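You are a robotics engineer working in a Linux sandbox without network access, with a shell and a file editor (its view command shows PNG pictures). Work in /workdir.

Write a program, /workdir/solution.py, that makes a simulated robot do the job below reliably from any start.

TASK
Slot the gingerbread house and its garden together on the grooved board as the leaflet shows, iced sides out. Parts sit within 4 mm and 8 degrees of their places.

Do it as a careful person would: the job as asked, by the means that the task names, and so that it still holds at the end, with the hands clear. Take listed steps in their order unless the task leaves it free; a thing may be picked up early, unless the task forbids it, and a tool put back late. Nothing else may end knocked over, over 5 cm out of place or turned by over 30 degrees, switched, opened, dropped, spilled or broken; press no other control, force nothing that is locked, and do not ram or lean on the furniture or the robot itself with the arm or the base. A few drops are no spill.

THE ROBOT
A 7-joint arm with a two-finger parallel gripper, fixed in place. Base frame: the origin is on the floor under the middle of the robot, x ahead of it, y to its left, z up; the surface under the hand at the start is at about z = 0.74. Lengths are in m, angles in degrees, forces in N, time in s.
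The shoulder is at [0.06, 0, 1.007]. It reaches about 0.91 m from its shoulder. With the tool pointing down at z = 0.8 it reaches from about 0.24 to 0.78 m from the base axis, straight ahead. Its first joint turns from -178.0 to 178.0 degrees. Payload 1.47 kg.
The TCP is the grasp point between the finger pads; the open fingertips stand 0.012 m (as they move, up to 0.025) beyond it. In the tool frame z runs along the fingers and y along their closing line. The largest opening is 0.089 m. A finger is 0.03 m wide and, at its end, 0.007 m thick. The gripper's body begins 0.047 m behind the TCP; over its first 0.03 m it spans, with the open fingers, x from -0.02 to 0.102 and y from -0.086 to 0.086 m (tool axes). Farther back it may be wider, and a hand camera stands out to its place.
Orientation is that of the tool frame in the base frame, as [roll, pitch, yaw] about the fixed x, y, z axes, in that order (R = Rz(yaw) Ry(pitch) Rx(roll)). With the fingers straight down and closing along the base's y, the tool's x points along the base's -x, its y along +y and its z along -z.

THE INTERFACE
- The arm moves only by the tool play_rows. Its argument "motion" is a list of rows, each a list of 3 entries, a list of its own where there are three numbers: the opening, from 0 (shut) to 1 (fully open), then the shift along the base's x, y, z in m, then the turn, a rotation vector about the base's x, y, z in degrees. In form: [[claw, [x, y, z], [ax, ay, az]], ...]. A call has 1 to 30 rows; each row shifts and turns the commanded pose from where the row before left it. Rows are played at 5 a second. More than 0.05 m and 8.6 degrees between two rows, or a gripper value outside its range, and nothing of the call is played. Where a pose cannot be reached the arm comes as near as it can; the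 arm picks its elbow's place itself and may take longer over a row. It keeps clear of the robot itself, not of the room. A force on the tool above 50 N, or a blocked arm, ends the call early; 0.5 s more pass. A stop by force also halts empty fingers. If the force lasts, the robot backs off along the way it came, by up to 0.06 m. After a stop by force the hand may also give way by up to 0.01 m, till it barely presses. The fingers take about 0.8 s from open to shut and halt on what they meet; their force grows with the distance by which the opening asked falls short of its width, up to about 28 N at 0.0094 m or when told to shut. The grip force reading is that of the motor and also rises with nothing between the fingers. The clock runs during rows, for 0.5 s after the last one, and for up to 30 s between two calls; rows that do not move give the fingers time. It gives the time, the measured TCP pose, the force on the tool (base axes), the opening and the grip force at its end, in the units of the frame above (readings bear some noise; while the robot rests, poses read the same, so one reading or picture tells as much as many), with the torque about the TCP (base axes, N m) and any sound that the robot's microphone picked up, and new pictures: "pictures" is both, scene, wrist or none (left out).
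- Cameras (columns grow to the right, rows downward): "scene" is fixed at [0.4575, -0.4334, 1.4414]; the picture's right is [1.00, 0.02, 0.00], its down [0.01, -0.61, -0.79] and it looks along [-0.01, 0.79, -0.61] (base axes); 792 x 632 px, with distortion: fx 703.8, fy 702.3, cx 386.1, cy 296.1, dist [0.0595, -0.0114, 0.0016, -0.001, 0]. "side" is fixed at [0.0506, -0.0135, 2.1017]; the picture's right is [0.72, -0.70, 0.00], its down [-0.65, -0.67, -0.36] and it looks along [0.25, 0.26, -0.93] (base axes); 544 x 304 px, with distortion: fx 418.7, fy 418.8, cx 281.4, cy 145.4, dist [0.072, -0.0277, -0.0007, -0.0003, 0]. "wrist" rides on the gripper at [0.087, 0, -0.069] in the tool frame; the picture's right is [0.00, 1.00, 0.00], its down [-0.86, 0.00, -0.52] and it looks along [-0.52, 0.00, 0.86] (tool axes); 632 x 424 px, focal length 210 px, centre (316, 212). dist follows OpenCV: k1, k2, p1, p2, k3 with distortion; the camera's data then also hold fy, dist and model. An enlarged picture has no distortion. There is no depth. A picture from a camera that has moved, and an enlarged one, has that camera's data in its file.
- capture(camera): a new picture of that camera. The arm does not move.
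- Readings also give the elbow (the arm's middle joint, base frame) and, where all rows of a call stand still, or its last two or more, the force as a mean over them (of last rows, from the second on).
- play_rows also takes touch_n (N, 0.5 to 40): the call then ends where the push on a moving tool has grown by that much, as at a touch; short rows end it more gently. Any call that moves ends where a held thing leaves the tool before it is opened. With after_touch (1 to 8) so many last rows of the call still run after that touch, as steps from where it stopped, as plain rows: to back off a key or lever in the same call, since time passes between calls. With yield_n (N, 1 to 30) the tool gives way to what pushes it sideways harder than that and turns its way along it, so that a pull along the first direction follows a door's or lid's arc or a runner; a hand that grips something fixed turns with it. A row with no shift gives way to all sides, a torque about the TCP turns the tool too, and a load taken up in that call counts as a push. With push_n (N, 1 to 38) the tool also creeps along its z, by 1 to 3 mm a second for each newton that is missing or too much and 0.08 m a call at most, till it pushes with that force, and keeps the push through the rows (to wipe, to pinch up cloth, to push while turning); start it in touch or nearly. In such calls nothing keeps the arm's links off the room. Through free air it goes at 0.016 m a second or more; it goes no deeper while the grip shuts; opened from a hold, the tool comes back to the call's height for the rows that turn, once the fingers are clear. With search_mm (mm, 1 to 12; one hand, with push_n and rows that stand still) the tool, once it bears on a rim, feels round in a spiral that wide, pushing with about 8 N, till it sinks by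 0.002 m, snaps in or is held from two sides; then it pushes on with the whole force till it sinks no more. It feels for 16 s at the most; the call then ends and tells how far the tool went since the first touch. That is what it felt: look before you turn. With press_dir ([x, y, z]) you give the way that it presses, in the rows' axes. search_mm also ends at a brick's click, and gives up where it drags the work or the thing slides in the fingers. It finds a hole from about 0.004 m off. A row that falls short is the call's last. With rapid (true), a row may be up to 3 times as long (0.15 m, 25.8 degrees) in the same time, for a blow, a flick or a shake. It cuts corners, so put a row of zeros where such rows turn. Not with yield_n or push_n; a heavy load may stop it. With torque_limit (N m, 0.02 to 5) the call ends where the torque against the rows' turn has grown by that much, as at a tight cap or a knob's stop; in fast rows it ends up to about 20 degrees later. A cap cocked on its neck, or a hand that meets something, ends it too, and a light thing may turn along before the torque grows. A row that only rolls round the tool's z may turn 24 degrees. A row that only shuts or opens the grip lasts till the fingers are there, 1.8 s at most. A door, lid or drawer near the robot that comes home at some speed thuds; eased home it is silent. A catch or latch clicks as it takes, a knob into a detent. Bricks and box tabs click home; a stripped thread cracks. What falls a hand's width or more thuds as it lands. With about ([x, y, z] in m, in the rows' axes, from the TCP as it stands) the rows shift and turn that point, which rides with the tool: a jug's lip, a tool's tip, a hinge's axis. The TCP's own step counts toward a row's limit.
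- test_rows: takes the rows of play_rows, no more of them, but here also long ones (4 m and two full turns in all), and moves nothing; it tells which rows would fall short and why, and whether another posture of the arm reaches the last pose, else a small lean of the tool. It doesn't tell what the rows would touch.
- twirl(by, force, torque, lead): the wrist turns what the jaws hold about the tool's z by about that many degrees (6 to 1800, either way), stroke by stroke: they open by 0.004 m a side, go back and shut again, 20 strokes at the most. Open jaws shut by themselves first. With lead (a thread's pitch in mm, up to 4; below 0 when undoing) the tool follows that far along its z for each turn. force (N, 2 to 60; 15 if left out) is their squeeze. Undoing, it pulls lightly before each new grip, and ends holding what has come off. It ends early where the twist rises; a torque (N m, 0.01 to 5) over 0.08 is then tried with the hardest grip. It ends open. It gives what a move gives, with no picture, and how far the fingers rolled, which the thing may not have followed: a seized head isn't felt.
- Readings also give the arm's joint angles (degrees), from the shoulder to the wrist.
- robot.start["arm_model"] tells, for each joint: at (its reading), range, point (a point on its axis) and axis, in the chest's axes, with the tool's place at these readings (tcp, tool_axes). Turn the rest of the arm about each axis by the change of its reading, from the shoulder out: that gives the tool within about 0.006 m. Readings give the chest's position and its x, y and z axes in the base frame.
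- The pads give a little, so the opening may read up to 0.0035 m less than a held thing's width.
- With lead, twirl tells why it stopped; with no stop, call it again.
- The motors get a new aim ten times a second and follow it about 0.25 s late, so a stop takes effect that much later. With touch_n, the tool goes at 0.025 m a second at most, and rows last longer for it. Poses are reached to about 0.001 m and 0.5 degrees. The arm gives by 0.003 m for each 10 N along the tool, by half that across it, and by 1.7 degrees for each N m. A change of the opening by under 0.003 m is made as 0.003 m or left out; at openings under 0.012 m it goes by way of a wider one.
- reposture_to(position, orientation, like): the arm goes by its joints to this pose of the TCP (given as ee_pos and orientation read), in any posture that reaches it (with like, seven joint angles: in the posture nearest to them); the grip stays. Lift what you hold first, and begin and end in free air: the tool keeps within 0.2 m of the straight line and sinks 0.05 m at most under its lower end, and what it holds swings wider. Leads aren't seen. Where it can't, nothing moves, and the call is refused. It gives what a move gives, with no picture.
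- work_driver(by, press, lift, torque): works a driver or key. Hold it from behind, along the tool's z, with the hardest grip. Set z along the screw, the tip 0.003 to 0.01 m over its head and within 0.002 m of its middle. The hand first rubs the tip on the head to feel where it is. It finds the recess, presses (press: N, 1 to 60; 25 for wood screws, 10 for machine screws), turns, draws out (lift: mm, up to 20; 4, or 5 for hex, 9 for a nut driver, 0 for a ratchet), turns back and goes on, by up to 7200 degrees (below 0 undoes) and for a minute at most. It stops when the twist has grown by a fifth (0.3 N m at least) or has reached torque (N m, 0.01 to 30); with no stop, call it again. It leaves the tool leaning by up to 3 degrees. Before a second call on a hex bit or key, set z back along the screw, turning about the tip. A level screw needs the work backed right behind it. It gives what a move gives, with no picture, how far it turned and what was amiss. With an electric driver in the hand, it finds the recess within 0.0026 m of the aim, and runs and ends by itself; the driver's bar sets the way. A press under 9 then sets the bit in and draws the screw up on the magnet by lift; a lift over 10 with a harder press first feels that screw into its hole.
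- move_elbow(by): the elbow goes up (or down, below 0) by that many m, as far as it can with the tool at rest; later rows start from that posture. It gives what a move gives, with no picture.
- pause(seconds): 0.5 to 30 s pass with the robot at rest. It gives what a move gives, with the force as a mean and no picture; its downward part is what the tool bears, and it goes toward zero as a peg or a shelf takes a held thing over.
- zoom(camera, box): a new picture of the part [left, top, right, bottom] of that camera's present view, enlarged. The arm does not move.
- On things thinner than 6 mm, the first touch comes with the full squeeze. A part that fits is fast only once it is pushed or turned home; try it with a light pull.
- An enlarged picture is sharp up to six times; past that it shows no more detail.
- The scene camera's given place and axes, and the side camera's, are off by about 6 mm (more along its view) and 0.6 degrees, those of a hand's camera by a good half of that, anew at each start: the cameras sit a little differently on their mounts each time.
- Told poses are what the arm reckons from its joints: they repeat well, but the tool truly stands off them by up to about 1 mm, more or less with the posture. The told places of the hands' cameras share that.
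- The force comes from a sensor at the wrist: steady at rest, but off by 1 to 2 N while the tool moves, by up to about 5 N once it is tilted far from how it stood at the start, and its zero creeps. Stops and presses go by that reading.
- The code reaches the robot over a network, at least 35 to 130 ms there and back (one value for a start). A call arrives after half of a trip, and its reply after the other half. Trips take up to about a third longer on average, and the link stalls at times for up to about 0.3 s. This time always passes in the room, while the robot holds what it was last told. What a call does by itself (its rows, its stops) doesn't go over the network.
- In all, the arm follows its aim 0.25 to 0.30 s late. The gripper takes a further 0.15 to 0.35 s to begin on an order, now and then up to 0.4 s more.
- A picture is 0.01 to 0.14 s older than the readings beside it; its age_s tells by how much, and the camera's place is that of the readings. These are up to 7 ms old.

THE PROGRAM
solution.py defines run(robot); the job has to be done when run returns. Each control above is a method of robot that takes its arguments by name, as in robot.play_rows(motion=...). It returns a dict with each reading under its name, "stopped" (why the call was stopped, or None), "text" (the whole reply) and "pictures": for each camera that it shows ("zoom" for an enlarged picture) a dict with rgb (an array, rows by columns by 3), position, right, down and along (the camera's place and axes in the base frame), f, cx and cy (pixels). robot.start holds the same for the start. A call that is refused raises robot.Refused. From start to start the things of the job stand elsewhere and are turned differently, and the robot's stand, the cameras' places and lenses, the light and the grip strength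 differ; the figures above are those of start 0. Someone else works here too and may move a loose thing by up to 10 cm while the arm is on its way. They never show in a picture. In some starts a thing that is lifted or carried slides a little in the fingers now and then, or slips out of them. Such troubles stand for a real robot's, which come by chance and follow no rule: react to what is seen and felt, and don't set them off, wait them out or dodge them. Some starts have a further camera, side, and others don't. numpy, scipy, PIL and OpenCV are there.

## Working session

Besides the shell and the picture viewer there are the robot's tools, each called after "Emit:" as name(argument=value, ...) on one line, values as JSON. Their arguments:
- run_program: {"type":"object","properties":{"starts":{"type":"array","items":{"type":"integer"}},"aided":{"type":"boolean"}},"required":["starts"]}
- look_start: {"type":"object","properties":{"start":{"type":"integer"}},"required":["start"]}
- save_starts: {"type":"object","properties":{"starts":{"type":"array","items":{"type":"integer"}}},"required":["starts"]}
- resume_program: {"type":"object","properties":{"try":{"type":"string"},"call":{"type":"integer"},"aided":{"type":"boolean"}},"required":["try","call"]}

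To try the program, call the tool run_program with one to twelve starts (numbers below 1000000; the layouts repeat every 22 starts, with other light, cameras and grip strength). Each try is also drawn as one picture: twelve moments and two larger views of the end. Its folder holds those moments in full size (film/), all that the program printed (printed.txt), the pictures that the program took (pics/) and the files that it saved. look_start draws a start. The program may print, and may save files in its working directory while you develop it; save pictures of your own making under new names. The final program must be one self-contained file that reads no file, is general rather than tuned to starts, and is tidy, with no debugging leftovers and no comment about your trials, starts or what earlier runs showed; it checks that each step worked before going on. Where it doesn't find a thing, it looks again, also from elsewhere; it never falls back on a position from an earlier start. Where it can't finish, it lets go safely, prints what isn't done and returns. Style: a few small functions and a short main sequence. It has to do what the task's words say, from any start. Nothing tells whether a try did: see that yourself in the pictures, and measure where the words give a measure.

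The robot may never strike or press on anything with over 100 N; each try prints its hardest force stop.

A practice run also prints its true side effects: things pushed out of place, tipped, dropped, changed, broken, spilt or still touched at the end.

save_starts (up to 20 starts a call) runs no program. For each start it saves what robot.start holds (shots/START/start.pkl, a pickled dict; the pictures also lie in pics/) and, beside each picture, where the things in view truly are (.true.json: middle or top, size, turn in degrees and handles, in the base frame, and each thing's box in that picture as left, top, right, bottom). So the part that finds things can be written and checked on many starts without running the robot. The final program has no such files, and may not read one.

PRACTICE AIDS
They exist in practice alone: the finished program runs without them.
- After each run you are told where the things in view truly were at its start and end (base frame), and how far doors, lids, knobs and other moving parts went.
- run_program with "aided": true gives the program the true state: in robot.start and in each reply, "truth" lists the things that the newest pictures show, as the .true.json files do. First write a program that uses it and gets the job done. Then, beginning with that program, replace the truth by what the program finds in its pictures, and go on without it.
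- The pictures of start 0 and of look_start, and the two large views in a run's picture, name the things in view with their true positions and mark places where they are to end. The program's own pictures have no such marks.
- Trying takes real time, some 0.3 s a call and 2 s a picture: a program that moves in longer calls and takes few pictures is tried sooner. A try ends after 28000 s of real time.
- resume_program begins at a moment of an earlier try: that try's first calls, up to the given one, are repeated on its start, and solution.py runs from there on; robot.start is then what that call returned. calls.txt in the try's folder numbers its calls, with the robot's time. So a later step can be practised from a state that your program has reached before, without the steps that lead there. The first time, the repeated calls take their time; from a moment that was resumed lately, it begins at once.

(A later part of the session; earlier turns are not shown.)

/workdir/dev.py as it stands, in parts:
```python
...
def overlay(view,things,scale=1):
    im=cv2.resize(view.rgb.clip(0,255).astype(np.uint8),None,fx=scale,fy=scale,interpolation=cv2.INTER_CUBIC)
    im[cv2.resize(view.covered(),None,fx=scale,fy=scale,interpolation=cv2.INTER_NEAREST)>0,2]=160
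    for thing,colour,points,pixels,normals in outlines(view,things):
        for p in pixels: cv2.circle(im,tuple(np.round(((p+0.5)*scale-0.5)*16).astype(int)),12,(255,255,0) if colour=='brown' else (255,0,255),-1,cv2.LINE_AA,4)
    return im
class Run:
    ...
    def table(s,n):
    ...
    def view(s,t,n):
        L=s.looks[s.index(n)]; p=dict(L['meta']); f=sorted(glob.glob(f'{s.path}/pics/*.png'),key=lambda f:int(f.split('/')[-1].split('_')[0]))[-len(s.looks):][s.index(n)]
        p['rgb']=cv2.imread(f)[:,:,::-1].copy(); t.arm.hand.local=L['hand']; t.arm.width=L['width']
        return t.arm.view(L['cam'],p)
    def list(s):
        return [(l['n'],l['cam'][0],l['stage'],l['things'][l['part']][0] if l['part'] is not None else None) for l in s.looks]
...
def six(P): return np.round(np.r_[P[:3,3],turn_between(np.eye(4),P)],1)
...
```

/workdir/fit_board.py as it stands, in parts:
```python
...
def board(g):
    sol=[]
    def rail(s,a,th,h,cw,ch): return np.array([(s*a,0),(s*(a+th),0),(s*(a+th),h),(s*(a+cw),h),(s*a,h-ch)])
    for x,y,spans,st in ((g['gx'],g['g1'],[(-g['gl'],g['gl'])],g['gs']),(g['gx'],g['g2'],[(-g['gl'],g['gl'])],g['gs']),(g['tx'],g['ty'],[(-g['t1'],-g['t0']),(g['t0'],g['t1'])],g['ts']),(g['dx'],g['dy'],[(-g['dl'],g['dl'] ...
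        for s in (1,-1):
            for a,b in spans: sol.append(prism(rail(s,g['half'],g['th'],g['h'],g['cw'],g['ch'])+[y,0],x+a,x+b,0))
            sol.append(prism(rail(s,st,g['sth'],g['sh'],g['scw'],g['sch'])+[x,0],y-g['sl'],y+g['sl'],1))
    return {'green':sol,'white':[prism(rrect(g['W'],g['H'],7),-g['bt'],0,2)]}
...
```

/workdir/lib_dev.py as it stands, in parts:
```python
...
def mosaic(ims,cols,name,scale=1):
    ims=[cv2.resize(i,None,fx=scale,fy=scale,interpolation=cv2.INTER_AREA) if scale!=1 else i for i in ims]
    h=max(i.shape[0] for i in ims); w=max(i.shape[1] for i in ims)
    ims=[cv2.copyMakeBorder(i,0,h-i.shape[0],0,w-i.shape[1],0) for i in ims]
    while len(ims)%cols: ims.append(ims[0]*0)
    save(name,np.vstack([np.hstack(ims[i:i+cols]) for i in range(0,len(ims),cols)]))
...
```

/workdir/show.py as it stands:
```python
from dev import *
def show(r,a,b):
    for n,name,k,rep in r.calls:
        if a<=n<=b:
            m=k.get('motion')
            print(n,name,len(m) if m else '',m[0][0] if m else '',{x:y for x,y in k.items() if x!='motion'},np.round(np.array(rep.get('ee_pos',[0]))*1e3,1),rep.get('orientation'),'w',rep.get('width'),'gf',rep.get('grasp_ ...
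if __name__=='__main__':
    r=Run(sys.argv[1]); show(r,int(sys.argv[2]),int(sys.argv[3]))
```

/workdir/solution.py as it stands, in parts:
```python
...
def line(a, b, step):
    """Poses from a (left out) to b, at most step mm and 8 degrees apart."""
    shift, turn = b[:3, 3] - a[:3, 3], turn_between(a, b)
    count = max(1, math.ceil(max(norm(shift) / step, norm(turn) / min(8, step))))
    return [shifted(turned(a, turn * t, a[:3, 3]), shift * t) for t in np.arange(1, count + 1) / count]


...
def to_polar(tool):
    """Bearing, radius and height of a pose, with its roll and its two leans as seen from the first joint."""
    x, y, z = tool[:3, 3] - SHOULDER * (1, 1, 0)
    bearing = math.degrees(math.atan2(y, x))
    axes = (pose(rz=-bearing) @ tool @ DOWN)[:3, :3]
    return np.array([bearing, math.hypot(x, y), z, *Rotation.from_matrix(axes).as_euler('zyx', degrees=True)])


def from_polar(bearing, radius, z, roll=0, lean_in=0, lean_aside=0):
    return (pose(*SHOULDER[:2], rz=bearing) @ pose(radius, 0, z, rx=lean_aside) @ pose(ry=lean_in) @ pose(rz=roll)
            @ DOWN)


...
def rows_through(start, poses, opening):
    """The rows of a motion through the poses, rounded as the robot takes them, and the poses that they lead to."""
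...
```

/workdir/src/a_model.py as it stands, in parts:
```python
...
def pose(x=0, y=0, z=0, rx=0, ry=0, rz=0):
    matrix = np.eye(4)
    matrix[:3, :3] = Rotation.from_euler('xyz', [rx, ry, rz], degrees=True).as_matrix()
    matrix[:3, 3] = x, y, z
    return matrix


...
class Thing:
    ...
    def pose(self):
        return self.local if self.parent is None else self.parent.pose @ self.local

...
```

Emit:
run_program(starts=[30,47,45,48,50,54], aided=true)

```text
start 30: the program ran to its end; ended at 2659 s after 1161 calls; force stops 0; side effects: gb wall was dropped, not set down; gb roof was dropped, not set down; gb front was dropped, not set down; picture: runs/042_start30/film.png
truly, at the start (base frame, m): grooved board middle [0.459, -0.229, 0.749], turned 76.0 degrees; gingerbread fence middle [0.309, 0.104, 0.767], turned -84.0 degrees; gingerbread dog middle [0.365, 0.108, 0.778], turned -84.0 degrees; gingerbread wall middle [0.42, 0.115, 0.787], turned -84.0 degrees; gingerbread roof middle [0.476, 0.121, 0.79], turned -84.0 degrees; gingerbread door gable middle [0.532, 0.127, 0.815], turned -84.0 degrees; gingerbread fence middle [0.331, -0.574, 0.767], turned -78.0 degrees; gingerbread short tree middle [0.382, -0.562, 0.781], turned -78.0 degrees; gingerbread tall tree middle [0.434, -0.551, 0.797], turned -78.0 degrees; gingerbread wall middle [0.486, -0.54, 0.787], turned -78.0 degrees; gingerbread roof middle [0.538, -0.528, 0.79], turned -78.0 degrees; gingerbread window gable middle [0.59, -0.517, 0.815], turned -78.0 degrees; gingerbread chimney middle [0.642, 0.102, 0.762], turned 101.0 degrees; cooling rack middle [0.42, 0.115, 0.75], turned -84.0 degrees; leaflet middle [0.809, -0.185, 0.873], turned -98.0 degrees
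truly, at the end (base frame, m): grooved board middle [0.459, -0.229, 0.749], turned 76.0 degrees; gingerbread fence middle [0.512, -0.35, 0.769], turned 77.0 degrees; gingerbread dog middle [0.532, -0.142, 0.78], turned 77.0 degrees; gingerbread wall middle [0.415, -0.308, 0.789], turned -14.0 degrees; gingerbread roof middle [0.418, -0.3, 0.855], turned 166.0 degrees; gingerbread door gable middle [0.466, -0.276, 0.817], turned 76.0 degrees; gingerbread fence middle [0.54, -0.234, 0.769], turned -104.0 degrees; gingerbread short tree middle [0.439, -0.124, 0.783], turned -104.0 degrees; gingerbread tall tree middle [0.44, -0.123, 0.799], turned -13.0 degrees; gingerbread wall middle [0.435, -0.226, 0.789], turned 166.0 degrees; gingerbread roof middle [0.435, -0.234, 0.855], turned 166.0 degrees; gingerbread window gable middle [0.384, -0.256, 0.817], turned -104.0 degrees; gingerbread chimney middle [0.402, -0.261, 0.901], turned 76.0 degrees; cooling rack middle [0.422, 0.116, 0.75], turned -84.0 degrees
Looking for the door gable: let fall.
Looking for the wall: let fall.
Looking for the roof: let fall.
Looking for the chimney: let fall.

start 47: the program ran to its end; ended at 1127 s after 489 calls; force stops 0; side effects: none; picture: runs/042_start47/film.png
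truly, at the start (base frame, m): grooved board middle [0.48, -0.044, 0.749], turned -60.0 degrees; gingerbread fence middle [0.338, 0.25, 0.767], turned -91.0 degrees; gingerbread dog middle [0.394, 0.248, 0.778], turned -91.0 degrees; gingerbread wall middle [0.45, 0.248, 0.787], turned -91.0 degrees; gingerbread roof middle [0.507, 0.247, 0.79], turned -91.0 degrees; gingerbread door gable middle [0.563, 0.246, 0.815], turned -91.0 degrees; gingerbread fence middle [0.349, -0.402, 0.767], turned -71.0 degrees; gingerbread short tree middle [0.399, -0.384, 0.781], turned -71.0 degrees; gingerbread tall tree middle [0.45, -0.367, 0.797], turned -71.0 degrees; gingerbread wall middle [0.5, -0.35, 0.787], turned -71.0 degrees; gingerbread roof middle [0.55, -0.333, 0.79], turned -71.0 degrees; gingerbread window gable middle [0.6, -0.315, 0.815], turned -71.0 degrees; gingerbread chimney middle [0.358, 0.394, 0.762], turned -114.0 degrees; cooling rack middle [0.45, 0.248, 0.75], turned -91.0 degrees
truly, at the end (base frame, m): grooved board middle [0.48, -0.044, 0.749], turned -60.0 degrees; gingerbread fence middle [0.36, 0.008, 0.769], turned -60.0 degrees; gingerbread dog middle [0.488, -0.157, 0.78], turned -60.0 degrees; gingerbread wall middle [0.46, 0.043, 0.789], turned -150.0 degrees; gingerbread roof middle [0.464, 0.037, 0.855], turned -150.0 degrees; gingerbread door gable middle [0.444, -0.014, 0.817], turned -60.0 degrees; gingerbread fence middle [0.42, -0.097, 0.769], turned -60.0 degrees; gingerbread short tree middle [0.568, -0.107, 0.783], turned -60.0 degrees; gingerbread tall tree middle [0.568, -0.108, 0.799], turned 30.0 degrees; gingerbread wall middle [0.501, -0.03, 0.789], turned 30.0 degrees; gingerbread roof middle [0.497, -0.023, 0.855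], turned 30.0 degrees; gingerbread window gable middle [0.517, 0.028, 0.817], turned 120.0 degrees; gingerbread chimney middle [0.501, 0.019, 0.901], turned -60.0 degrees; cooling rack middle [0.451, 0.248, 0.75], turned -91.0 degrees; cooling rack middle [0.474, -0.359, 0.75], turned -71.0 degrees
Looking for the wall: let fall.
Looking for the roof: let fall.
Looking for the fence: let fall.

start 45: the program ran to its end; ended at 988 s after 444 calls; force stops 0; side effects: none; picture: runs/042_start45/film.png
truly, at the start (base frame, m): grooved board middle [0.504, 0.338, 0.749], turned -63.0 degrees; gingerbread fence middle [0.239, 0.452, 0.767], turned -35.0 degrees; gingerbread dog middle [0.272, 0.497, 0.778], turned -35.0 degrees; gingerbread wall middle [0.304, 0.544, 0.787], turned -35.0 degrees; gingerbread roof middle [0.336, 0.59, 0.79], turned -35.0 degrees; gingerbread door gable middle [0.369, 0.636, 0.815], turned -35.0 degrees; gingerbread fence middle [0.596, 0.044, 0.767], turned -57.0 degrees; gingerbread short tree middle [0.641, 0.073, 0.781], turned -57.0 degrees; gingerbread tall tree middle [0.685, 0.102, 0.797], turned -57.0 degrees; gingerbread wall middle [0.73, 0.13, 0.787], turned -57.0 degrees; gingerbread roof middle [0.774, 0.159, 0.79], turned -57.0 degrees; gingerbread window gable middle [0.819, 0.188, 0.815], turned -57.0 degrees; gingerbread chimney middle [0.152, 0.435, 0.762], turned 103.0 degrees; cooling rack middle [0.304, 0.544, 0.75], turned -35.0 degrees
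truly, at the end (base frame, m): grooved board middle [0.504, 0.338, 0.749], turned -63.0 degrees; gingerbread fence middle [0.385, 0.396, 0.769], turned 117.0 degrees; gingerbread dog middle [0.504, 0.225, 0.78], turned -63.0 degrees; gingerbread wall middle [0.488, 0.428, 0.789], turned -153.0 degrees; gingerbread roof middle [0.492, 0.422, 0.855], turned -153.0 degrees; gingerbread door gable middle [0.468, 0.372, 0.817], turned -63.0 degrees; gingerbread fence middle [0.44, 0.288, 0.769], turned -63.0 degrees; gingerbread short tree middle [0.589, 0.271, 0.783], turned -63.0 degrees; gingerbread tall tree middle [0.588, 0.271, 0.799], turned -154.0 degrees; gingerbread wall middle [0.525, 0.353, 0.789], turned 27.0 degrees; gingerbread roof middle [0.522, 0.361, 0.855], turned 27.0 degrees; gingerbread window gable middle [0.544, 0.41, 0.817], turned 117.0 degrees; gingerbread chimney middle [0.529, 0.402, 0.902], turned -63.0 degrees; cooling rack middle [0.304, 0.543, 0.75], turned -35.0 degrees
Looking for the roof: let fall.
Looking for the dog: let fall.

start 48: the program ran to its end; ended at 1484 s after 621 calls; force stops 0; side effects: gb wall was dropped, not set down; gb wall was dropped, not set down; gb back was dropped, not set down; picture: runs/042_start48/film.png
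truly, at the start (base frame, m): grooved board middle [0.457, 0.459, 0.749], turned 42.0 degrees; gingerbread fence middle [0.183, 0.477, 0.767], turned -30.0 degrees; gingerbread dog middle [0.211, 0.525, 0.778], turned -30.0 degrees; gingerbread wall middle [0.238, 0.575, 0.787], turned -30.0 degrees; gingerbread roof middle [0.266, 0.624, 0.79], turned -30.0 degrees; gingerbread door gable middle [0.293, 0.673, 0.815], turned -30.0 degrees; gingerbread fence middle [0.561, 0.11, 0.767], turned -38.0 degrees; gingerbread short tree middle [0.594, 0.152, 0.781], turned -38.0 degrees; gingerbread tall tree middle [0.626, 0.194, 0.797], turned -38.0 degrees; gingerbread wall middle [0.659, 0.236, 0.787], turned -38.0 degrees; gingerbread roof middle [0.691, 0.278, 0.79], turned -38.0 degrees; gingerbread window gable middle [0.724, 0.32, 0.815], turned -38.0 degrees; gingerbread chimney middle [0.439, 0.703, 0.762], turned 179.0 degrees; cooling rack middle [0.238, 0.575, 0.75], turned -30.0 degrees
truly, at the end (base frame, m): grooved board middle [0.457, 0.459, 0.749], turned 42.0 degrees; gingerbread fence middle [0.433, 0.33, 0.769], turned -138.0 degrees; gingerbread dog middle [0.567, 0.489, 0.78], turned 43.0 degrees; gingerbread wall middle [0.376, 0.418, 0.789], turned -48.0 degrees; gingerbread roof middle [0.382, 0.424, 0.855], turned -48.0 degrees; gingerbread door gable middle [0.436, 0.416, 0.817], turned 42.0 degrees; gingerbread fence middle [0.522, 0.409, 0.769], turned 42.0 degrees; gingerbread short tree middle [0.501, 0.558, 0.783], turned -138.0 degrees; gingerbread tall tree middle [0.5, 0.558, 0.799], turned 132.0 degrees; gingerbread wall middle [0.438, 0.475, 0.789], turned 132.0 degrees; gingerbread roof middle [0.433, 0.47, 0.855], turned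 132.0 degrees; gingerbread window gable middle [0.379, 0.478, 0.817], turned -137.0 degrees; gingerbread chimney middle [0.391, 0.465, 0.902], turned 42.0 degrees; cooling rack middle [0.238, 0.574, 0.75], turned -29.0 degrees; cooling rack middle [0.642, 0.215, 0.75], turned -38.0 degrees
Looking for the window gable: let fall.
Looking for the wall: let fall.
Looking for the wall: let fall.
Looking for the roof: let fall.
Looking for the short tree: let fall.

start 50: the program ran to its end; ended at 2038 s after 782 calls; force stops 0; side effects: none; picture: runs/042_start50/film.png
truly, at the start (base frame, m): grooved board middle [0.436, 0.378, 0.749], turned 155.0 degrees; gingerbread fence middle [0.112, 0.5, 0.767], turned -56.0 degrees; gingerbread dog middle [0.159, 0.53, 0.778], turned -56.0 degrees; gingerbread wall middle [0.206, 0.562, 0.787], turned -56.0 degrees; gingerbread roof middle [0.253, 0.593, 0.79], turned -56.0 degrees; gingerbread door gable middle [0.3, 0.624, 0.815], turned -56.0 degrees; gingerbread fence middle [0.536, 0.063, 0.767], turned -47.0 degrees; gingerbread short tree middle [0.574, 0.1, 0.781], turned -47.0 degrees; gingerbread tall tree middle [0.613, 0.136, 0.797], turned -47.0 degrees; gingerbread wall middle [0.651, 0.173, 0.787], turned -47.0 degrees; gingerbread roof middle [0.69, 0.209, 0.79], turned -47.0 degrees; gingerbread window gable middle [0.729, 0.245, 0.815], turned -47.0 degrees; gingerbread chimney middle [0.123, 0.713, 0.762], turned -93.0 degrees; cooling rack middle [0.206, 0.562, 0.75], turned -56.0 degrees; cooling rack middle [0.632, 0.154, 0.75], turned -47.0 degrees
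truly, at the end (base frame, m): grooved board middle [0.436, 0.378, 0.749], turned 155.0 degrees; gingerbread fence middle [0.428, 0.439, 0.753], turned -27.0 degrees; gingerbread dog middle [0.158, 0.529, 0.778], turned -57.0 degrees; gingerbread wall middle [0.504, 0.318, 0.789], turned 65.0 degrees; gingerbread roof middle [0.498, 0.322, 0.855], turned 65.0 degrees; gingerbread door gable middle [0.485, 0.375, 0.817], turned 155.0 degrees; gingerbread fence middle [0.566, 0.406, 0.769], turned -25.0 degrees; gingerbread short tree middle [0.328, 0.38, 0.783], turned 155.0 degrees; gingerbread tall tree middle [0.329, 0.38, 0.799], turned 65.0 degrees; gingerbread wall middle [0.428, 0.353, 0.789], turned -115.0 degrees; gingerbread roof middle [0.437, 0.351, 0.855], turned -115.0 degrees; gingerbread window gable middle [0.449, 0.298, 0.817], turned -25.0 degrees; gingerbread chimney middle [0.457, 0.313, 0.901], turned 155.0 degrees; cooling rack middle [0.204, 0.56, 0.75], turned -57.0 degrees
Looking for the wall: let fall.
Looking for the roof: let fall.
Looking for the fence: let fall.
Stopped: the fence would not stay at its place. Not in place: fence, dog.

start 54: the program ran to its end; ended at 1523 s after 628 calls; force stops 0; side effects: none; picture: runs/042_start54/film.png
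truly, at the start (base frame, m): grooved board middle [0.481, 0.418, 0.749], turned -53.0 degrees; gingerbread fence middle [0.117, 0.453, 0.767], turned -44.0 degrees; gingerbread dog middle [0.157, 0.492, 0.778], turned -44.0 degrees; gingerbread wall middle [0.196, 0.533, 0.787], turned -44.0 degrees; gingerbread roof middle [0.235, 0.573, 0.79], turned -44.0 degrees; gingerbread door gable middle [0.275, 0.613, 0.815], turned -44.0 degrees; gingerbread fence middle [0.599, 0.045, 0.767], turned -24.0 degrees; gingerbread short tree middle [0.621, 0.093, 0.781], turned -24.0 degrees; gingerbread tall tree middle [0.642, 0.142, 0.797], turned -24.0 degrees; gingerbread wall middle [0.663, 0.191, 0.787], turned -24.0 degrees; gingerbread roof middle [0.684, 0.239, 0.79], turned -24.0 degrees; gingerbread window gable middle [0.706, 0.288, 0.815], turned -24.0 degrees; gingerbread chimney middle [0.353, 0.674, 0.762], turned -15.0 degrees; cooling rack middle [0.652, 0.166, 0.75], turned -24.0 degrees
truly, at the end (base frame, m): grooved board middle [0.488, 0.416, 0.749], turned -51.0 degrees; gingerbread fence middle [0.361, 0.449, 0.769], turned -51.0 degrees; gingerbread dog middle [0.157, 0.492, 0.778], turned -44.0 degrees; gingerbread wall middle [0.454, 0.5, 0.789], turned -141.0 degrees; gingerbread roof middle [0.458, 0.494, 0.855], turned -142.0 degrees; gingerbread door gable middle [0.446, 0.441, 0.817], turned -51.0 degrees; gingerbread fence middle [0.477, 0.362, 0.753], turned 126.0 degrees; gingerbread short tree middle [0.584, 0.368, 0.783], turned 128.0 degrees; gingerbread tall tree middle [0.585, 0.368, 0.799], turned 39.0 degrees; gingerbread wall middle [0.506, 0.436, 0.789], turned 38.0 degrees; gingerbread roof middle [0.502, 0.441, 0.855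], turned 38.0 degrees; gingerbread window gable middle [0.513, 0.494, 0.817], turned 129.0 degrees; gingerbread chimney middle [0.5, 0.483, 0.902], turned -52.0 degrees
Looking for the short tree: let fall.
Looking for the fence: let fall.
Looking for the fence: the hand was stopped on its way.
Stopped: the fence would not stay at its place. Not in place: fence, dog.
```

```bash
cd /workdir && for s in 50 54; do echo "#### $s"; awk '/^== fence/{c++} c>=2' runs/042_start$s/dev.log | grep -v REPOSTURE | cut -c1-170 | head -48; done
```

```text
#### 50
== fence n=509
  plan F10 > board 11 depth 12
  measure n=512 fence 0.67 true-est [-2.1 -0.7 0.0] yaw -0 tilt 0
  held n=515 w 5.6/7.0
  LET FALL at [441 467 835]
  identify n=536 fence True 0.98 [421 440 759] [429 457 757] normal [0.15 0.02 0.99] true-est [1.2 -1.8 0.2] yaw -0 tilt 90
  review n=536 10
  drag tilt 20 [20 -3 0]
  identify n=557 fence True 0.97 [428 439 753] [436 456 754] normal [0.04 0.06 1.00] true-est [0.3 -2.1 -0.0] yaw -1 tilt 90
  review n=557 10
  no drag
  no plan
  identify n=573 fence True 0.97 [427 440 753] [436 456 754] normal [0.06 0.07 1.00] true-est [0.3 -2.6 -0.1] yaw -1 tilt 90
  review n=573 10
  no drag
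  no plan
  identify n=589 fence True 0.97 [428 440 755] [436 456 754] normal [0.04 0.08 1.00] true-est [0.4 -2.2 -0.3] yaw -0 tilt 90
  review n=589 10
  no drag
  no plan
  identify n=605 fence True 0.96 [428 439 753] [436 456 754] normal [0.05 0.06 1.00] true-est [0.3 -2.4 -0.2] yaw -1 tilt 90
  review n=605 10
  no drag
  no plan
  identify n=621 fence True 0.96 [428 439 754] [436 456 754] normal [0.04 0.07 1.00] true-est [0.5 -2.1 -0.2] yaw -1 tilt 90
  review n=621 10
  no drag
  no plan
  identify n=637 fence True 0.97 [428 439 753] [436 456 754] normal [0.05 0.07 1.00] true-est [0.3 -2.3 0.1] yaw -1 tilt 90
  review n=637 10
  no drag
  no plan
  identify n=653 fence True 0.97 [427 439 753] [436 456 754] normal [0.05 0.08 1.00] true-est [0.5 -2.5 -0.2] yaw -1 tilt 90
  review n=653 10
  no drag
  no plan
  identify n=669 fence True 0.97 [427 440 753] [436 456 754] normal [0.05 0.07 1.00] true-est [0.4 -2.3 -0.1] yaw -1 tilt 90
  review n=669 10
  no drag
  no plan
== roof n=669
  no plan
  identify n=685 fence True 0.96 [427 439 753] [436 456 754] normal [0.04 0.06 1.00] true-est [0.4 -2.2 -0.1] yaw -1 tilt 90
  review n=685 10
  no drag
== fence n=685
  no plan
== roof n=685
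#### 54
== fence n=306
  plan F10 > board 11 depth 12
  measure n=309 fence 0.70 true-est [2.1 -0.5 -0.0] yaw -0 tilt 0
  held n=312 w 5.3/7.0
  LET FALL at [509 215 835]
  identify n=333 fence True 0.97 [537 141 743] [550 155 744] normal [0.00 0.00 1.00] true-est [0.4 -0.5 -0.4] yaw 0 tilt 90
  review n=333 3
  no plan
  drag tilt 0 [-10 17 0]
  identify n=354 fence True 0.97 [527 160 744] [540 174 744] normal [0.00 0.00 1.00] true-est [0.4 -0.5 -0.5] yaw 0 tilt 90
  review n=354 0
  plan E35 > board 59 depth 12
  measure n=358 fence 0.76 true-est [0.5 -0.3 0.1] yaw 0 tilt 90
  reach n=361 True [-0.0 1.5 -1.9]
  held n=363 w 60.0/64.0
  > [175 39 -125 144 82 12 -46]
   ! 372 None ['heard: thud'] t 821.4
  identify n=389 fence True 0.97 [431 363 769] [427 353 758] normal [-0.02 0.11 0.99] true-est [0.1 2.4 0.0] yaw 0 tilt 110
  review n=389 10
  > [60 2 -16 96 1 82 16]
  no plan
  drag tilt 20 [207 -75 0]
  identify n=416 fence True 0.95 [472 358 754] [457 347 757] normal [0.07 0.06 1.00] true-est [0.5 -1.8 0.2] yaw 1 tilt 90
  review n=416 10
  measure n=424 short tree 0.93 true-est [-0.2 -0.0 1.4] yaw 180 tilt 0
  no drag
  no plan
  identify n=440 fence True 0.98 [472 358 754] [457 347 753] normal [-0.04 -0.03 1.00] true-est [0.3 -1.0 0.2] yaw 1 tilt 90
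  review n=440 10
  drag tilt 20 [-19 7 0]
  identify n=461 fence True 0.89 [465 362 753] [450 350 756] normal [0.07 0.05 1.00] true-est [0.8 -1.4 0.1] yaw 0 tilt 90
  review n=461 10
  no drag
  no plan
  identify n=477 fence True 0.89 [466 361 753] [450 351 756] normal [0.06 0.04 1.00] true-est [0.7 -1.4 0.1] yaw 0 tilt 90
  review n=477 10
  no drag
  no plan
  identify n=493 fence True 0.89 [465 361 754] [450 351 759] normal [0.13 0.09 0.99] true-est [0.7 -3.0 0.3] yaw 0 tilt 90
  review n=493 10
  no drag
  no plan
  identify n=509 fence True 0.88 [465 361 754] [450 351 756] normal [0.07 0.04 1.00] true-est [0.7 -1.6 -0.0] yaw 0 tilt 90
  review n=509 10
  no drag
  no plan
  identify n=525 fence True 0.89 [465 362 755] [450 350 755] normal [0.04 0.02 1.00] true-est [0.9 -0.8 0.2] yaw 0 tilt 90
  review n=525 10
```

```bash
cd /workdir && python - <<'E'
from dev import *
ims=[]
for d,ns in (('042_start50',(559,563)),('042_start54',(426,430))):
    r=Run(d); L=[x[0] for x in r.list()]
    for n in ns:
        n=min(L,key=lambda m:abs(m-n)); t,part=r.table(n); ims.append(overlay(r.view(t,n),t.things))
    print(d,six(inv(t.board.pose)@part.pose@pose(*part.middle)))
mosaic(ims,2,'v')
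E
python show.py 042_start54 363 375 | cut -c1-230
```

```text
042_start50 [ 33.  -52.1   5.2   0.7 121.7 130.4]
042_start54 [ 35.  -48.3   5.4   0.1 133.  120.8]
363 play_rows 6 0.62 {} [520.3 156.  780. ] [-179.8, 35.2, -133.9] w 0.06 gf 15.4 F [0.1, -1.0, 0.0] None [12.9, 16.8, 7.1, 134.7, 104.9, 13.5, 51.5]
364 play_rows 30 0.62 {} [435.5 294.  831.4] [-139.7, -34.1, -22.3] w 0.06 gf 15.7 F [-0.4, -0.9, 0.6] None [103.8, 13.9, -61.9, 141.0, 175.6, 17.8, -117.4]
365 play_rows 13 0.62 {} [409.9 336.4 831.5] [-169.8, -57.2, 24.2] w 0.06 gf 15.5 F [-0.2, -0.5, 0.4] None [127.3, 32.8, -73.9, 143.8, 175.9, 26.7, -133.4]
366 play_rows 24 0.62 {} [ 410.3  336.  1075. ] [-169.8, -57.2, 24.2] w 0.06 gf 15.1 F [-0.1, -0.4, 0.8] None [174.9, 39.0, -125.3, 144.5, 82.3, 11.4, -46.1]
367 move_elbow   {'by': 0.3} [ 410.3  336.2 1074.5] [-169.9, -57.2, 24.3] w 0.06 gf 15.2 F [-0.2, -0.6, 0.5] None [174.8, 39.0, -125.2, 144.5, 82.4, 11.4, -46.1]
368 play_rows 16 0.62 {} [ 410.2  336.4 1075.4] [-169.9, -57.2, 24.3] w 0.06 gf 15.1 F [-0.3, -0.4, 0.8] None [174.7, 39.2, -125.2, 144.5, 82.1, 11.6, -45.8]
369 play_rows 13 0.62 {} [ 407.6  340.1 1074.8] [-176.0, -58.2, 31.7] w 0.06 gf 14.9 F [0.0, -0.7, 0.6] None [175.4, 38.6, -124.6, 144.3, 83.4, 10.1, -50.6]
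370 play_rows 30 0.62 {} [ 407.6  340.  1074.9] [-175.9, -58.2, 31.6] w 0.06 gf 15.5 F [0.0, -0.8, 0.9] None [175.4, 38.6, -124.7, 144.3, 83.4, 10.1, -50.6]
371 play_rows 30 0.62 {'touch_n': 4} [ 407.8  339.9 1014.8] [-175.9, -58.2, 31.6] w 0.06 gf 15.5 F [0.0, -0.4, 0.8] None [165.4, 38.0, -112.5, 143.2, 114.9, 10.2, -77.5]
372 play_rows 3 0.83 {} [ 407.8  339.9 1014.9] [-175.9, -58.2, 32.1] w 0.0732 gf 0.0 F [0.0, -0.2, 0.6] None [165.5, 38.1, -112.9, 143.4, 114.9, 11.0, -78.0]
373 play_rows 8 0.83 {} [ 408.3  339.9 1075.4] [-175.9, -58.1, 31.9] w 0.0732 gf 0.0 F [-0.1, -0.6, 1.0] None [175.3, 38.6, -125.0, 144.2, 83.6, 10.7, -51.2]
374 play_rows 13 0.34 {} [ 408.3  340.  1075.4] [-175.9, -58.1, 31.9] w 0.03 gf 0.0 F [-0.2, -0.4, 0.4] None [175.3, 38.6, -124.9, 144.2, 83.6, 10.7, -51.2]
375 capture   {'camera': 'wrist'} [0.] None w None gf None F None None None
```

View /workdir/pics/v.png

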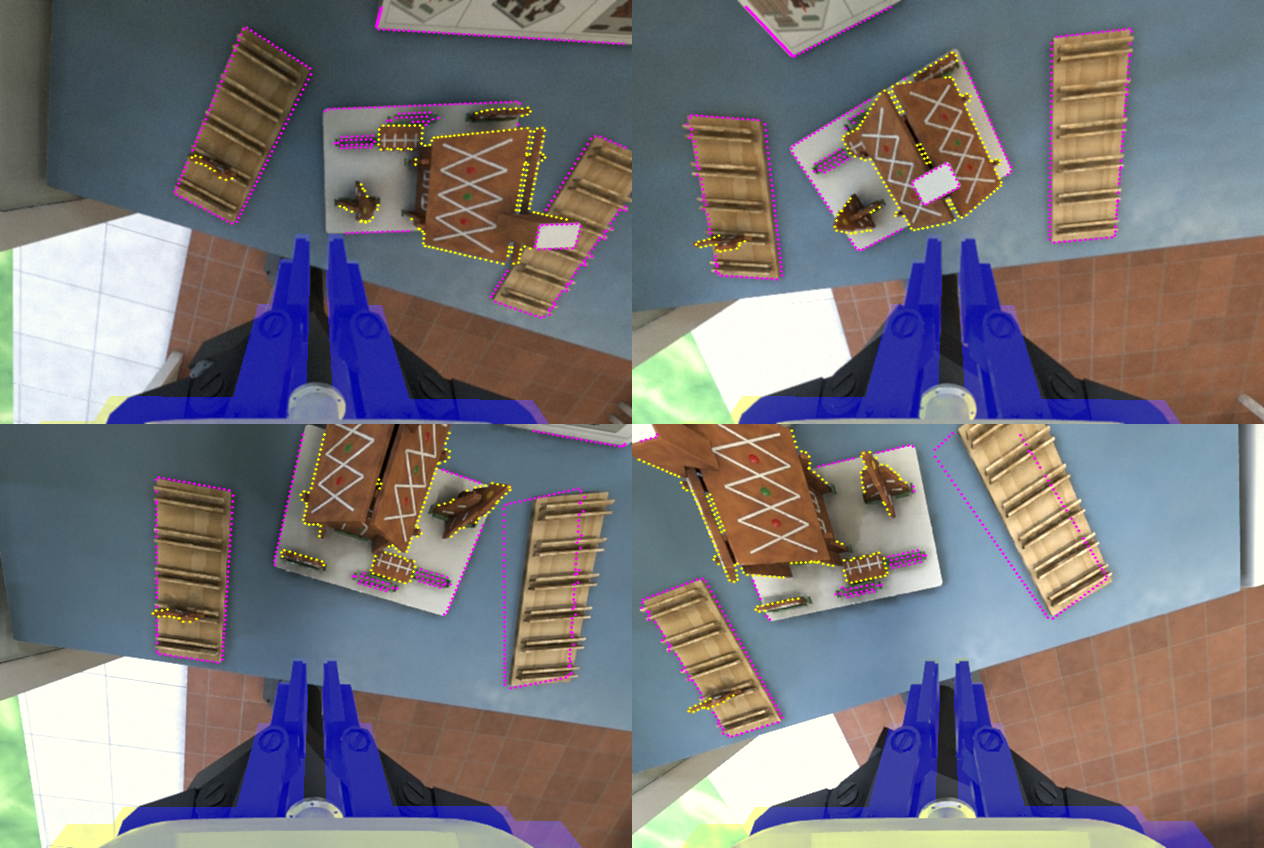

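```bash
cd /workdir && python show.py 042_start54 355 362 | grep -v capture | cut -c1-200; python show.py 042_start54 374 402 | grep -v -e capture -e zoom | cut -c1-200; python - <<'E'
from dev import *
r=Run('042_start54')
for n,name,k,rep in r.calls:
    if n in (355,356,365,366,367,368): print(n,name,[l[:330] for l in rep['text'].splitlines() if not any(l.startswith(w) for w in ('time','ee_pos','orient','wrist','moment','width','grasp','joint','elbow','chest'))])
print(r.start['arm_model'])
E
grep -n -i "refus" runs/042_start54/calls.txt | head
```

```text
355 test_rows 30 0.11 {} [0.] None w None gf None F None None None
356 play_rows 30 0.85 {} [520.  155.7 819.8] [-179.9, 35.3, -133.9] w 0.0751 gf 0.1 F [-0.1, -0.8, 0.3] None [12.7, 9.7, 7.5, 138.3, 90.7, 13.5, 66.9]
357 play_rows 2 0.85 {} [519.7 155.6 820. ] [-179.9, 35.2, -133.9] w 0.0751 gf 0.1 F [0.0, -0.8, 0.3] None [12.8, 9.6, 7.5, 138.3, 90.4, 13.4, 67.2]
359 play_rows 12 0.85 {} [522.2 157.4 772.8] [-179.9, 35.2, -133.9] w 0.0751 gf 0.0 F [-0.4, -0.8, 0.3] None [13.1, 18.4, 6.8, 133.7, 106.7, 13.6, 49.5]
360 play_rows 20 0.85 {'touch_n': 3} [522.4 156.5 762.9] [180.0, 35.2, -133.9] w 0.0751 gf 0.0 F [0.2, -0.8, 1.2] stopped in row 19: the force on the tool changed b [13.3, 20.2, 6.2, 132.9, 109.4, 14.
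361 play_rows 3 0.85 {} [520.  155.7 766.4] [-179.9, 35.2, -133.9] w 0.0751 gf 0.0 F [-0.1, -0.9, 0.5] None [13.2, 19.2, 6.4, 133.6, 109.0, 14.0, 46.8]
362 play_rows 3 0.62 {} [520.5 155.6 767. ] [-179.8, 35.3, -133.9] w 0.06 gf 15.4 F [-0.3, -0.9, 3.0] None [13.2, 19.1, 6.3, 133.6, 109.0, 14.0, 46.8]
374 play_rows 13 0.34 {} [ 408.3  340.  1075.4] [-175.9, -58.1, 31.9] w 0.03 gf 0.0 F [-0.2, -0.4, 0.4] None [175.3, 38.6, -124.9, 144.2, 83.6, 10.7, -51.2]
376 play_rows 16 0.34 {} [ 408.3  340.  1075.4] [-175.9, -58.1, 31.9] w 0.03 gf 0.1 F [0.0, -0.5, 0.5] None [175.3, 38.6, -124.9, 144.2, 83.6, 10.7, -51.2]
378 play_rows 13 0.34 {} [ 408.3  340.  1075.4] [-175.9, -58.1, 31.9] w 0.03 gf 0.0 F [-0.3, -0.6, 0.8] None [175.3, 38.6, -124.9, 144.2, 83.6, 10.7, -51.2]
380 play_rows 16 0.34 {} [ 408.3  340.  1075.4] [-175.9, -58.1, 31.9] w 0.03 gf 0.1 F [0.0, -0.7, 0.7] None [175.3, 38.6, -124.9, 144.2, 83.6, 10.7, -51.2]
382 play_rows 13 0.34 {} [ 408.3  340.  1075.4] [-175.9, -58.1, 31.9] w 0.03 gf 0.1 F [0.0, -0.7, 0.6] None [175.3, 38.6, -124.9, 144.2, 83.6, 10.7, -51.2]
384 play_rows 16 0.34 {} [ 408.3  340.  1075.4] [-175.9, -58.1, 31.9] w 0.03 gf 0.1 F [0.1, -0.7, 0.7] None [175.3, 38.6, -124.9, 144.2, 83.6, 10.7, -51.2]
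386 play_rows 13 0.34 {} [ 408.3  340.  1075.4] [-175.9, -58.1, 31.9] w 0.03 gf 0.0 F [0.0, -0.9, 0.5] None [175.3, 38.6, -124.9, 144.2, 83.6, 10.7, -51.2]
388 play_rows 16 0.34 {} [ 408.3  340.  1075.4] [-175.9, -58.1, 31.9] w 0.03 gf 0.0 F [0.2, -0.4, 1.0] None [175.3, 38.6, -124.9, 144.2, 83.6, 10.7, -51.2]
390 play_rows 16 0.34 {} [ 408.3  340.  1075.4] [-175.9, -58.1, 31.9] w 0.03 gf 0.0 F [0.0, -0.6, 1.0] None [175.3, 38.6, -124.9, 144.2, 83.6, 10.7, -51.2]
391 move_elbow   {'by': 0.3} [ 408.3  340.  1075.4] [-175.9, -58.1, 31.9] w 0.03 gf 0.0 F [0.0, -0.6, 0.8] None [175.3, 38.6, -124.9, 144.2, 83.6, 10.7, -51.2]
392 play_rows 16 0.34 {} [ 408.3  340.  1075.4] [-175.9, -58.1, 31.9] w 0.03 gf 0.0 F [0.1, -0.8, 1.0] None [175.3, 38.6, -124.9, 144.2, 83.6, 10.7, -51.2]
393 reposture_to   {'position': [0.41063495518953946, 0.34227931313363025, 1.08], 'orientation': [180.0, 1.2722218725854067e-14, 27.58628095758952], 'like': [np.float64(44.309121136885196), 0, 0, 110,
394 play_rows 17 0.11 {} [441.9 337.  846.5] [-169.7, -17.2, 58.5] w 0.01 gf 0.0 F [-0.1, -0.9, -0.3] None [52.7, 11.7, -15.3, 128.1, 35.7, 33.2, -51.0]
395 play_rows 13 0.11 {'touch_n': 3} [441.8 356.5 795.1] [-169.7, -17.2, 58.5] w 0.01 gf 0.0 F [0.0, -0.9, -0.3] None [54.0, 20.6, -13.7, 125.5, 45.0, 28.2, -57.4]
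396 play_rows 11 0.11 {'touch_n': 3} [442.3 356.8 794.8] [-169.7, -17.1, 58.5] w 0.01 gf 0.1 F [-0.1, -1.0, 0.0] stopped in row 3: the force on the tool changed by [53.9, 20.7, -13.6, 125.3, 45.0, 28.
397 play_rows 30 0.11 {'push_n': 4, 'press_dir': [0, 0, -1]} [526.4 325.8 782.7] [-169.5, -17.1, 58.4] w 0.01 gf 0.0 F [0.1, -1.1, -0.2] None [44.3, 30.0, -14.2, 112.5, 44.2, 35.5, -63.3]
398 play_rows 30 0.11 {'push_n': 4, 'press_dir': [0, 0, -1]} [610.3 295.7 770.5] [-169.5, -16.9, 58.5] w 0.0092 gf 0.1 F [-0.3, -1.2, -0.1] None [35.6, 41.1, -14.3, 95.5, 41.8, 43.6, -65.4]
399 play_rows 21 0.11 {'push_n': 4, 'press_dir': [0, 0, -1]} [668.3 274.1 766.7] [-169.3, -16.9, 58.5] w 0.01 gf 0.7 F [-4.7, -0.7, 5.0] None [29.5, 50.1, -14.2, 80.2, 39.5, 50.8, -64.8]
400 play_rows 5 0.11 {} [669.8 254.9 824.6] [-169.6, -17.0, 58.5] w 0.0092 gf 0.0 F [0.0, -1.2, -0.3] None [28.6, 43.4, -15.5, 81.9, 36.7, 55.6, -63.5]
401 play_rows 17 0.11 {} [ 494.1  332.2 1014.1] [179.5, -18.3, 37.4] w 0.0092 gf 0.1 F [-0.2, -0.9, 0.1] None [56.3, 0.3, -18.7, 114.8, -0.7, 46.6, 0.7]
355 test_rows ['every row is in reach']
356 play_rows []
365 play_rows ["out of reach, approached as far as the arm can: row 10 (row 10: the arm would meet the robot's body; short by 0.006 m and 5.0 degrees)"]
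366 play_rows ["out of reach, approached as far as the arm can: row 9 (row 9: the arm would meet the robot's body; short by 0.006 m and 0.0 degrees)"]
367 move_elbow ['out of reach, approached as far as the arm can: row 1']
368 play_rows ["out of reach, approached as far as the arm can: row 1 (row 1: the arm would meet the robot's body; short by 0.004 m and 0.0 degrees)"]
{'at': [34.96, -7.4, -0.71, 112.09, -0.15, 75.35, -145.66], 'range': [[-175.0, 175.0], [-116.0, 118.0], [-175.0, 175.0], [-3.0, 181.0], [-175.0, 175.0], [-95.0, 178.0], [-175.0, 175.0]], 'point': [[0.06, 0.0, 0.0], [0.06, 0.0, 0.0], [0.0291, -0.0216, 0.2906], [0.0721, 0.0077, 0.2973], [0.3622, 0.2052, 0.2855], [0.3622, 0.2052, 0.2855], [0.425, 0.2479, 0.1884]], 'axis': [[0.0, 0.0, 1.0], [-0.573, 0.8195, 0.0], [-0.1056, -0.0738, 0.9917], [-0.5629, 0.8265, 0.0016], [0.7993, 0.5448, -0.2535], [-0.5634, 0.8262, -0.001], [0.0001, -0.0011, -1.0]], 'slides': [False, False, False, False, False, False, False], 'tcp': [0.425, 0.2478, 0.0386], 'tool_axes': [[-1.0, 0.0008, -0.0001], [0.0008, 1.0, -0.0011], [0.0001, -0.0011, -1.0]]}
```

```bash
cd /workdir && sed -n 364,374p runs/042_start54/calls.txt | cut -c1-260; cat src/*.py > solution.py; cat >> solution.py <<'E'

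def run(robot):
    s=robot.start; print(s['ee_pos'],s['orientation'],s['joint angles'])
    P=pose(*np.multiply(s['ee_pos'],1000),*s['orientation'])
    bearing,_,height,roll=to_polar(P)[:4]; print(to_polar(P))
    for radius,z,r,like in ((490,1080,roll,1),(490,1080,roll,0),(560,1080,roll,1),(490,1150,roll,1),(490,1080,0,1),(490,1080,roll+60,1),(490,1080,roll-60,1)):
        goal=from_polar(bearing,radius,z,r)
        angles=Rotation.from_matrix(goal[:3,:3]).as_euler('xyz',degrees=True)
        try:
            k=dict(like=[bearing,0,0,110,0,50,-r]) if like else {}
            rep=robot.reposture_to(position=(goal[:3,3]/1000).tolist(),orientation=angles.tolist(),**k)
            print(radius,z,r,like,'OK',rep['joint angles'],rep['width'],rep['grasp_force']); break
        except robot.Refused as e: print(radius,z,r,like,'refused',str(e)[:400])
E
```

```text
364 808.0 s play_rows
365 810.6 s play_rows
366 813.1 s play_rows
367 814.0 s move_elbow
368 814.8 s play_rows
369 815.8 s play_rows
370 816.6 s play_rows
371 819.9 s play_rows
372 821.4 s play_rows
373 823.6 s play_rows
374 824.9 s play_rows
```

Emit:
resume_program(try="042_start54", call=368)

```text
start 54: the program ran to its end; ended at 815 s after 7 calls; force stops 0; side effects: gb fence is still touched; picture: runs/043_start54/film.png
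truly, at the start (base frame, m): grooved board middle [0.481, 0.418, 0.749], turned -53.0 degrees; gingerbread fence middle [0.117, 0.453, 0.767], turned -44.0 degrees; gingerbread dog middle [0.157, 0.492, 0.778], turned -44.0 degrees; gingerbread wall middle [0.196, 0.533, 0.787], turned -44.0 degrees; gingerbread roof middle [0.235, 0.573, 0.79], turned -44.0 degrees; gingerbread door gable middle [0.275, 0.613, 0.815], turned -44.0 degrees; gingerbread fence middle [0.599, 0.045, 0.767], turned -24.0 degrees; gingerbread short tree middle [0.621, 0.093, 0.781], turned -24.0 degrees; gingerbread tall tree middle [0.642, 0.142, 0.797], turned -24.0 degrees; gingerbread wall middle [0.663, 0.191, 0.787], turned -24.0 degrees; gingerbread roof middle [0.684, 0.239, 0.79], turned -24.0 degrees; gingerbread window gable middle [0.706, 0.288, 0.815], turned -24.0 degrees; gingerbread chimney middle [0.353, 0.674, 0.762], turned -15.0 degrees; cooling rack middle [0.652, 0.166, 0.75], turned -24.0 degrees
truly, at the end (base frame, m): grooved board middle [0.481, 0.419, 0.749], turned -53.0 degrees; gingerbread fence middle [0.354, 0.455, 0.769], turned -53.0 degrees; gingerbread dog middle [0.157, 0.492, 0.778], turned -44.0 degrees; gingerbread wall middle [0.449, 0.503, 0.789], turned -143.0 degrees; gingerbread roof middle [0.453, 0.497, 0.855], turned -143.0 degrees; gingerbread door gable middle [0.44, 0.445, 0.817], turned -53.0 degrees; gingerbread fence middle [0.43, 0.35, 1.068], turned 123.0 degrees; gingerbread short tree middle [0.576, 0.368, 0.783], turned 127.0 degrees; gingerbread tall tree middle [0.576, 0.368, 0.799], turned 37.0 degrees; gingerbread wall middle [0.5, 0.436, 0.789], turned 37.0 degrees; gingerbread roof middle [0.496, 0.443, 0.855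], turned 37.0 degrees; gingerbread window gable middle [0.508, 0.496, 0.817], turned 127.0 degrees; gingerbread chimney middle [0.494, 0.485, 0.902], turned -53.0 degrees; cooling rack middle [0.196, 0.533, 0.75], turned -44.0 degrees; cooling rack middle [0.652, 0.166, 0.75], turned -24.0 degrees
[0.4101, 0.3363, 1.0755] [-169.9, -57.2, 24.3] [174.7, 39.2, -125.2, 144.5, 82.1, 11.6, -45.8]
[  43.84822953  485.45617722 1075.5         -20.46472599  -56.98405294
  -11.82281289]
490 1080 -20.464725990114164 1 refused it found no way there; nothing moved
490 1080 -20.464725990114164 0 refused it found no way there; nothing moved
560 1080 -20.464725990114164 1 refused it found no way there; nothing moved
490 1150 -20.464725990114164 1 refused it found no way there; nothing moved
490 1080 0 1 refused it found no way there; nothing moved
490 1080 39.53527400988584 1 refused it found no way there; nothing moved
490 1080 -80.46472599011416 1 refused it found no way there; nothing moved
```

```bash
cd /workdir && cat src/*.py > solution.py; cat >> solution.py <<'E'

def run(robot):
    s=robot.start
    P=pose(*np.multiply(s['ee_pos'],1000),*s['orientation'])
    bearing,_,height,roll=to_polar(P)[:4]
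    goal=from_polar(bearing,490,1080,roll)
    angles=Rotation.from_matrix(goal[:3,:3]).as_euler('xyz',degrees=True)
    for k in range(5):
        rep=robot.play_rows(motion=[[0.62,[0,0,-0.015],[0,0,0]],[0.62,[0,0,0],[0,0,0]]]); print(rep['ee_pos'],rep['joint angles'])
        try:
            rep=robot.reposture_to(position=(goal[:3,3]/1000).tolist(),orientation=angles.tolist(),like=[bearing,0,0,110,0,50,-roll])
            print('OK',rep['joint angles'],rep['width'],rep['grasp_force']); break
        except robot.Refused as e: print('refused',str(e)[:400])
E
```

```text
(no output)
```

Emit:
resume_program(try="042_start54", call=368)

```text
start 54: the program ran to its end; ended at 820 s after 10 calls; force stops 0; side effects: gb fence is still touched; picture: runs/044_start54/film.png
truly, at the start (base frame, m): grooved board middle [0.481, 0.418, 0.749], turned -53.0 degrees; gingerbread fence middle [0.117, 0.453, 0.767], turned -44.0 degrees; gingerbread dog middle [0.157, 0.492, 0.778], turned -44.0 degrees; gingerbread wall middle [0.196, 0.533, 0.787], turned -44.0 degrees; gingerbread roof middle [0.235, 0.573, 0.79], turned -44.0 degrees; gingerbread door gable middle [0.275, 0.613, 0.815], turned -44.0 degrees; gingerbread fence middle [0.599, 0.045, 0.767], turned -24.0 degrees; gingerbread short tree middle [0.621, 0.093, 0.781], turned -24.0 degrees; gingerbread tall tree middle [0.642, 0.142, 0.797], turned -24.0 degrees; gingerbread wall middle [0.663, 0.191, 0.787], turned -24.0 degrees; gingerbread roof middle [0.684, 0.239, 0.79], turned -24.0 degrees; gingerbread window gable middle [0.706, 0.288, 0.815], turned -24.0 degrees; gingerbread chimney middle [0.353, 0.674, 0.762], turned -15.0 degrees; cooling rack middle [0.652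, 0.166, 0.75], turned -24.0 degrees
truly, at the end (base frame, m): grooved board middle [0.481, 0.419, 0.749], turned -53.0 degrees; gingerbread fence middle [0.354, 0.455, 0.769], turned -53.0 degrees; gingerbread dog middle [0.157, 0.492, 0.778], turned -44.0 degrees; gingerbread wall middle [0.449, 0.503, 0.789], turned -143.0 degrees; gingerbread roof middle [0.453, 0.497, 0.855], turned -143.0 degrees; gingerbread door gable middle [0.44, 0.445, 0.817], turned -53.0 degrees; gingerbread fence middle [0.431, 0.35, 0.993], turned 123.0 degrees; gingerbread short tree middle [0.576, 0.368, 0.783], turned 127.0 degrees; gingerbread tall tree middle [0.576, 0.368, 0.799], turned 37.0 degrees; gingerbread wall middle [0.5, 0.436, 0.789], turned 37.0 degrees; gingerbread roof middle [0.496, 0.443, 0.855], turned 37.0 degrees; gingerbread window gable middle [0.508, 0.496, 0.817], turned 127.0 degrees; gingerbread chimney middle [0.494, 0.485, 0.902], turned -53.0 degrees; cooling rack middle [0.196, 0.533, 0.75], turned -44.0 degrees; cooling rack middle [0.652, 0.166, 0.75], turned -24.0 degrees; leaflet middle [0.757, 0.517, 0.873], turned -43.0 degrees
[0.4101, 0.3353, 1.0599] [174.2, 37.7, -123.2, 144.7, 87.0, 9.8, -50.4]
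refused it found no way there; nothing moved
[0.4104, 0.3361, 1.0452] [170.4, 38.4, -119.2, 144.3, 95.5, 10.7, -57.0]
refused it found no way there; nothing moved
[0.4103, 0.3361, 1.0298] [168.0, 38.2, -116.1, 144.1, 103.3, 10.6, -63.8]
refused it found no way there; nothing moved
[0.4099, 0.3363, 1.015] [166.0, 37.3, -113.4, 143.6, 111.0, 10.1, -70.8]
refused it found no way there; nothing moved
[0.4105, 0.3358, 1.0002] [165.0, 33.8, -111.9, 142.3, 121.1, 7.7, -82.3]
refused it found no way there; nothing moved
```

```bash
cd /workdir && cat src/*.py > solution.py; cat >> solution.py <<'E'

def run(robot):
    s=robot.start
    P=pose(*np.multiply(s['ee_pos'],1000),*s['orientation'])
    bearing,_,height,roll=to_polar(P)[:4]
    for name,goal in (('down',from_polar(bearing,490,1080,roll)),('down far',from_polar(bearing,600,1080,roll)),('down left',from_polar(bearing+25,490,1080,roll)),('down right',from_polar(bearing-25,490,1080,roll)),('far',from_polar(bearing,620,*to_polar(P)[2:])),('low',from_polar(bearing,490,1000,roll))):
        print(name,robot.test_rows(motion=rows_through(P,line(P,goal,45),55)[0])['text'][:420].replace('\n',' '))
    for name,goal,like in (('same',P,[bearing,0,0,110,0,-10,-roll]),('far',from_polar(bearing,600,*to_polar(P)[2:]),[bearing,0,0,110,0,-10,-roll]),('half',from_polar(bearing,520,1080,roll,-30),[bearing,0,0,110,0,20,-roll])):
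        angles=Rotation.from_matrix(goal[:3,:3]).as_euler('xyz',degrees=True)
        try:
            rep=robot.reposture_to(position=(goal[:3,3]/1000).tolist(),orientation=angles.tolist(),like=like)
            print(name,'OK',rep['joint angles'],rep['width'],rep['grasp_force']); break
        except robot.Refused as e: print(name,'refused',str(e)[:400])
E
```

```text
(no output)
```

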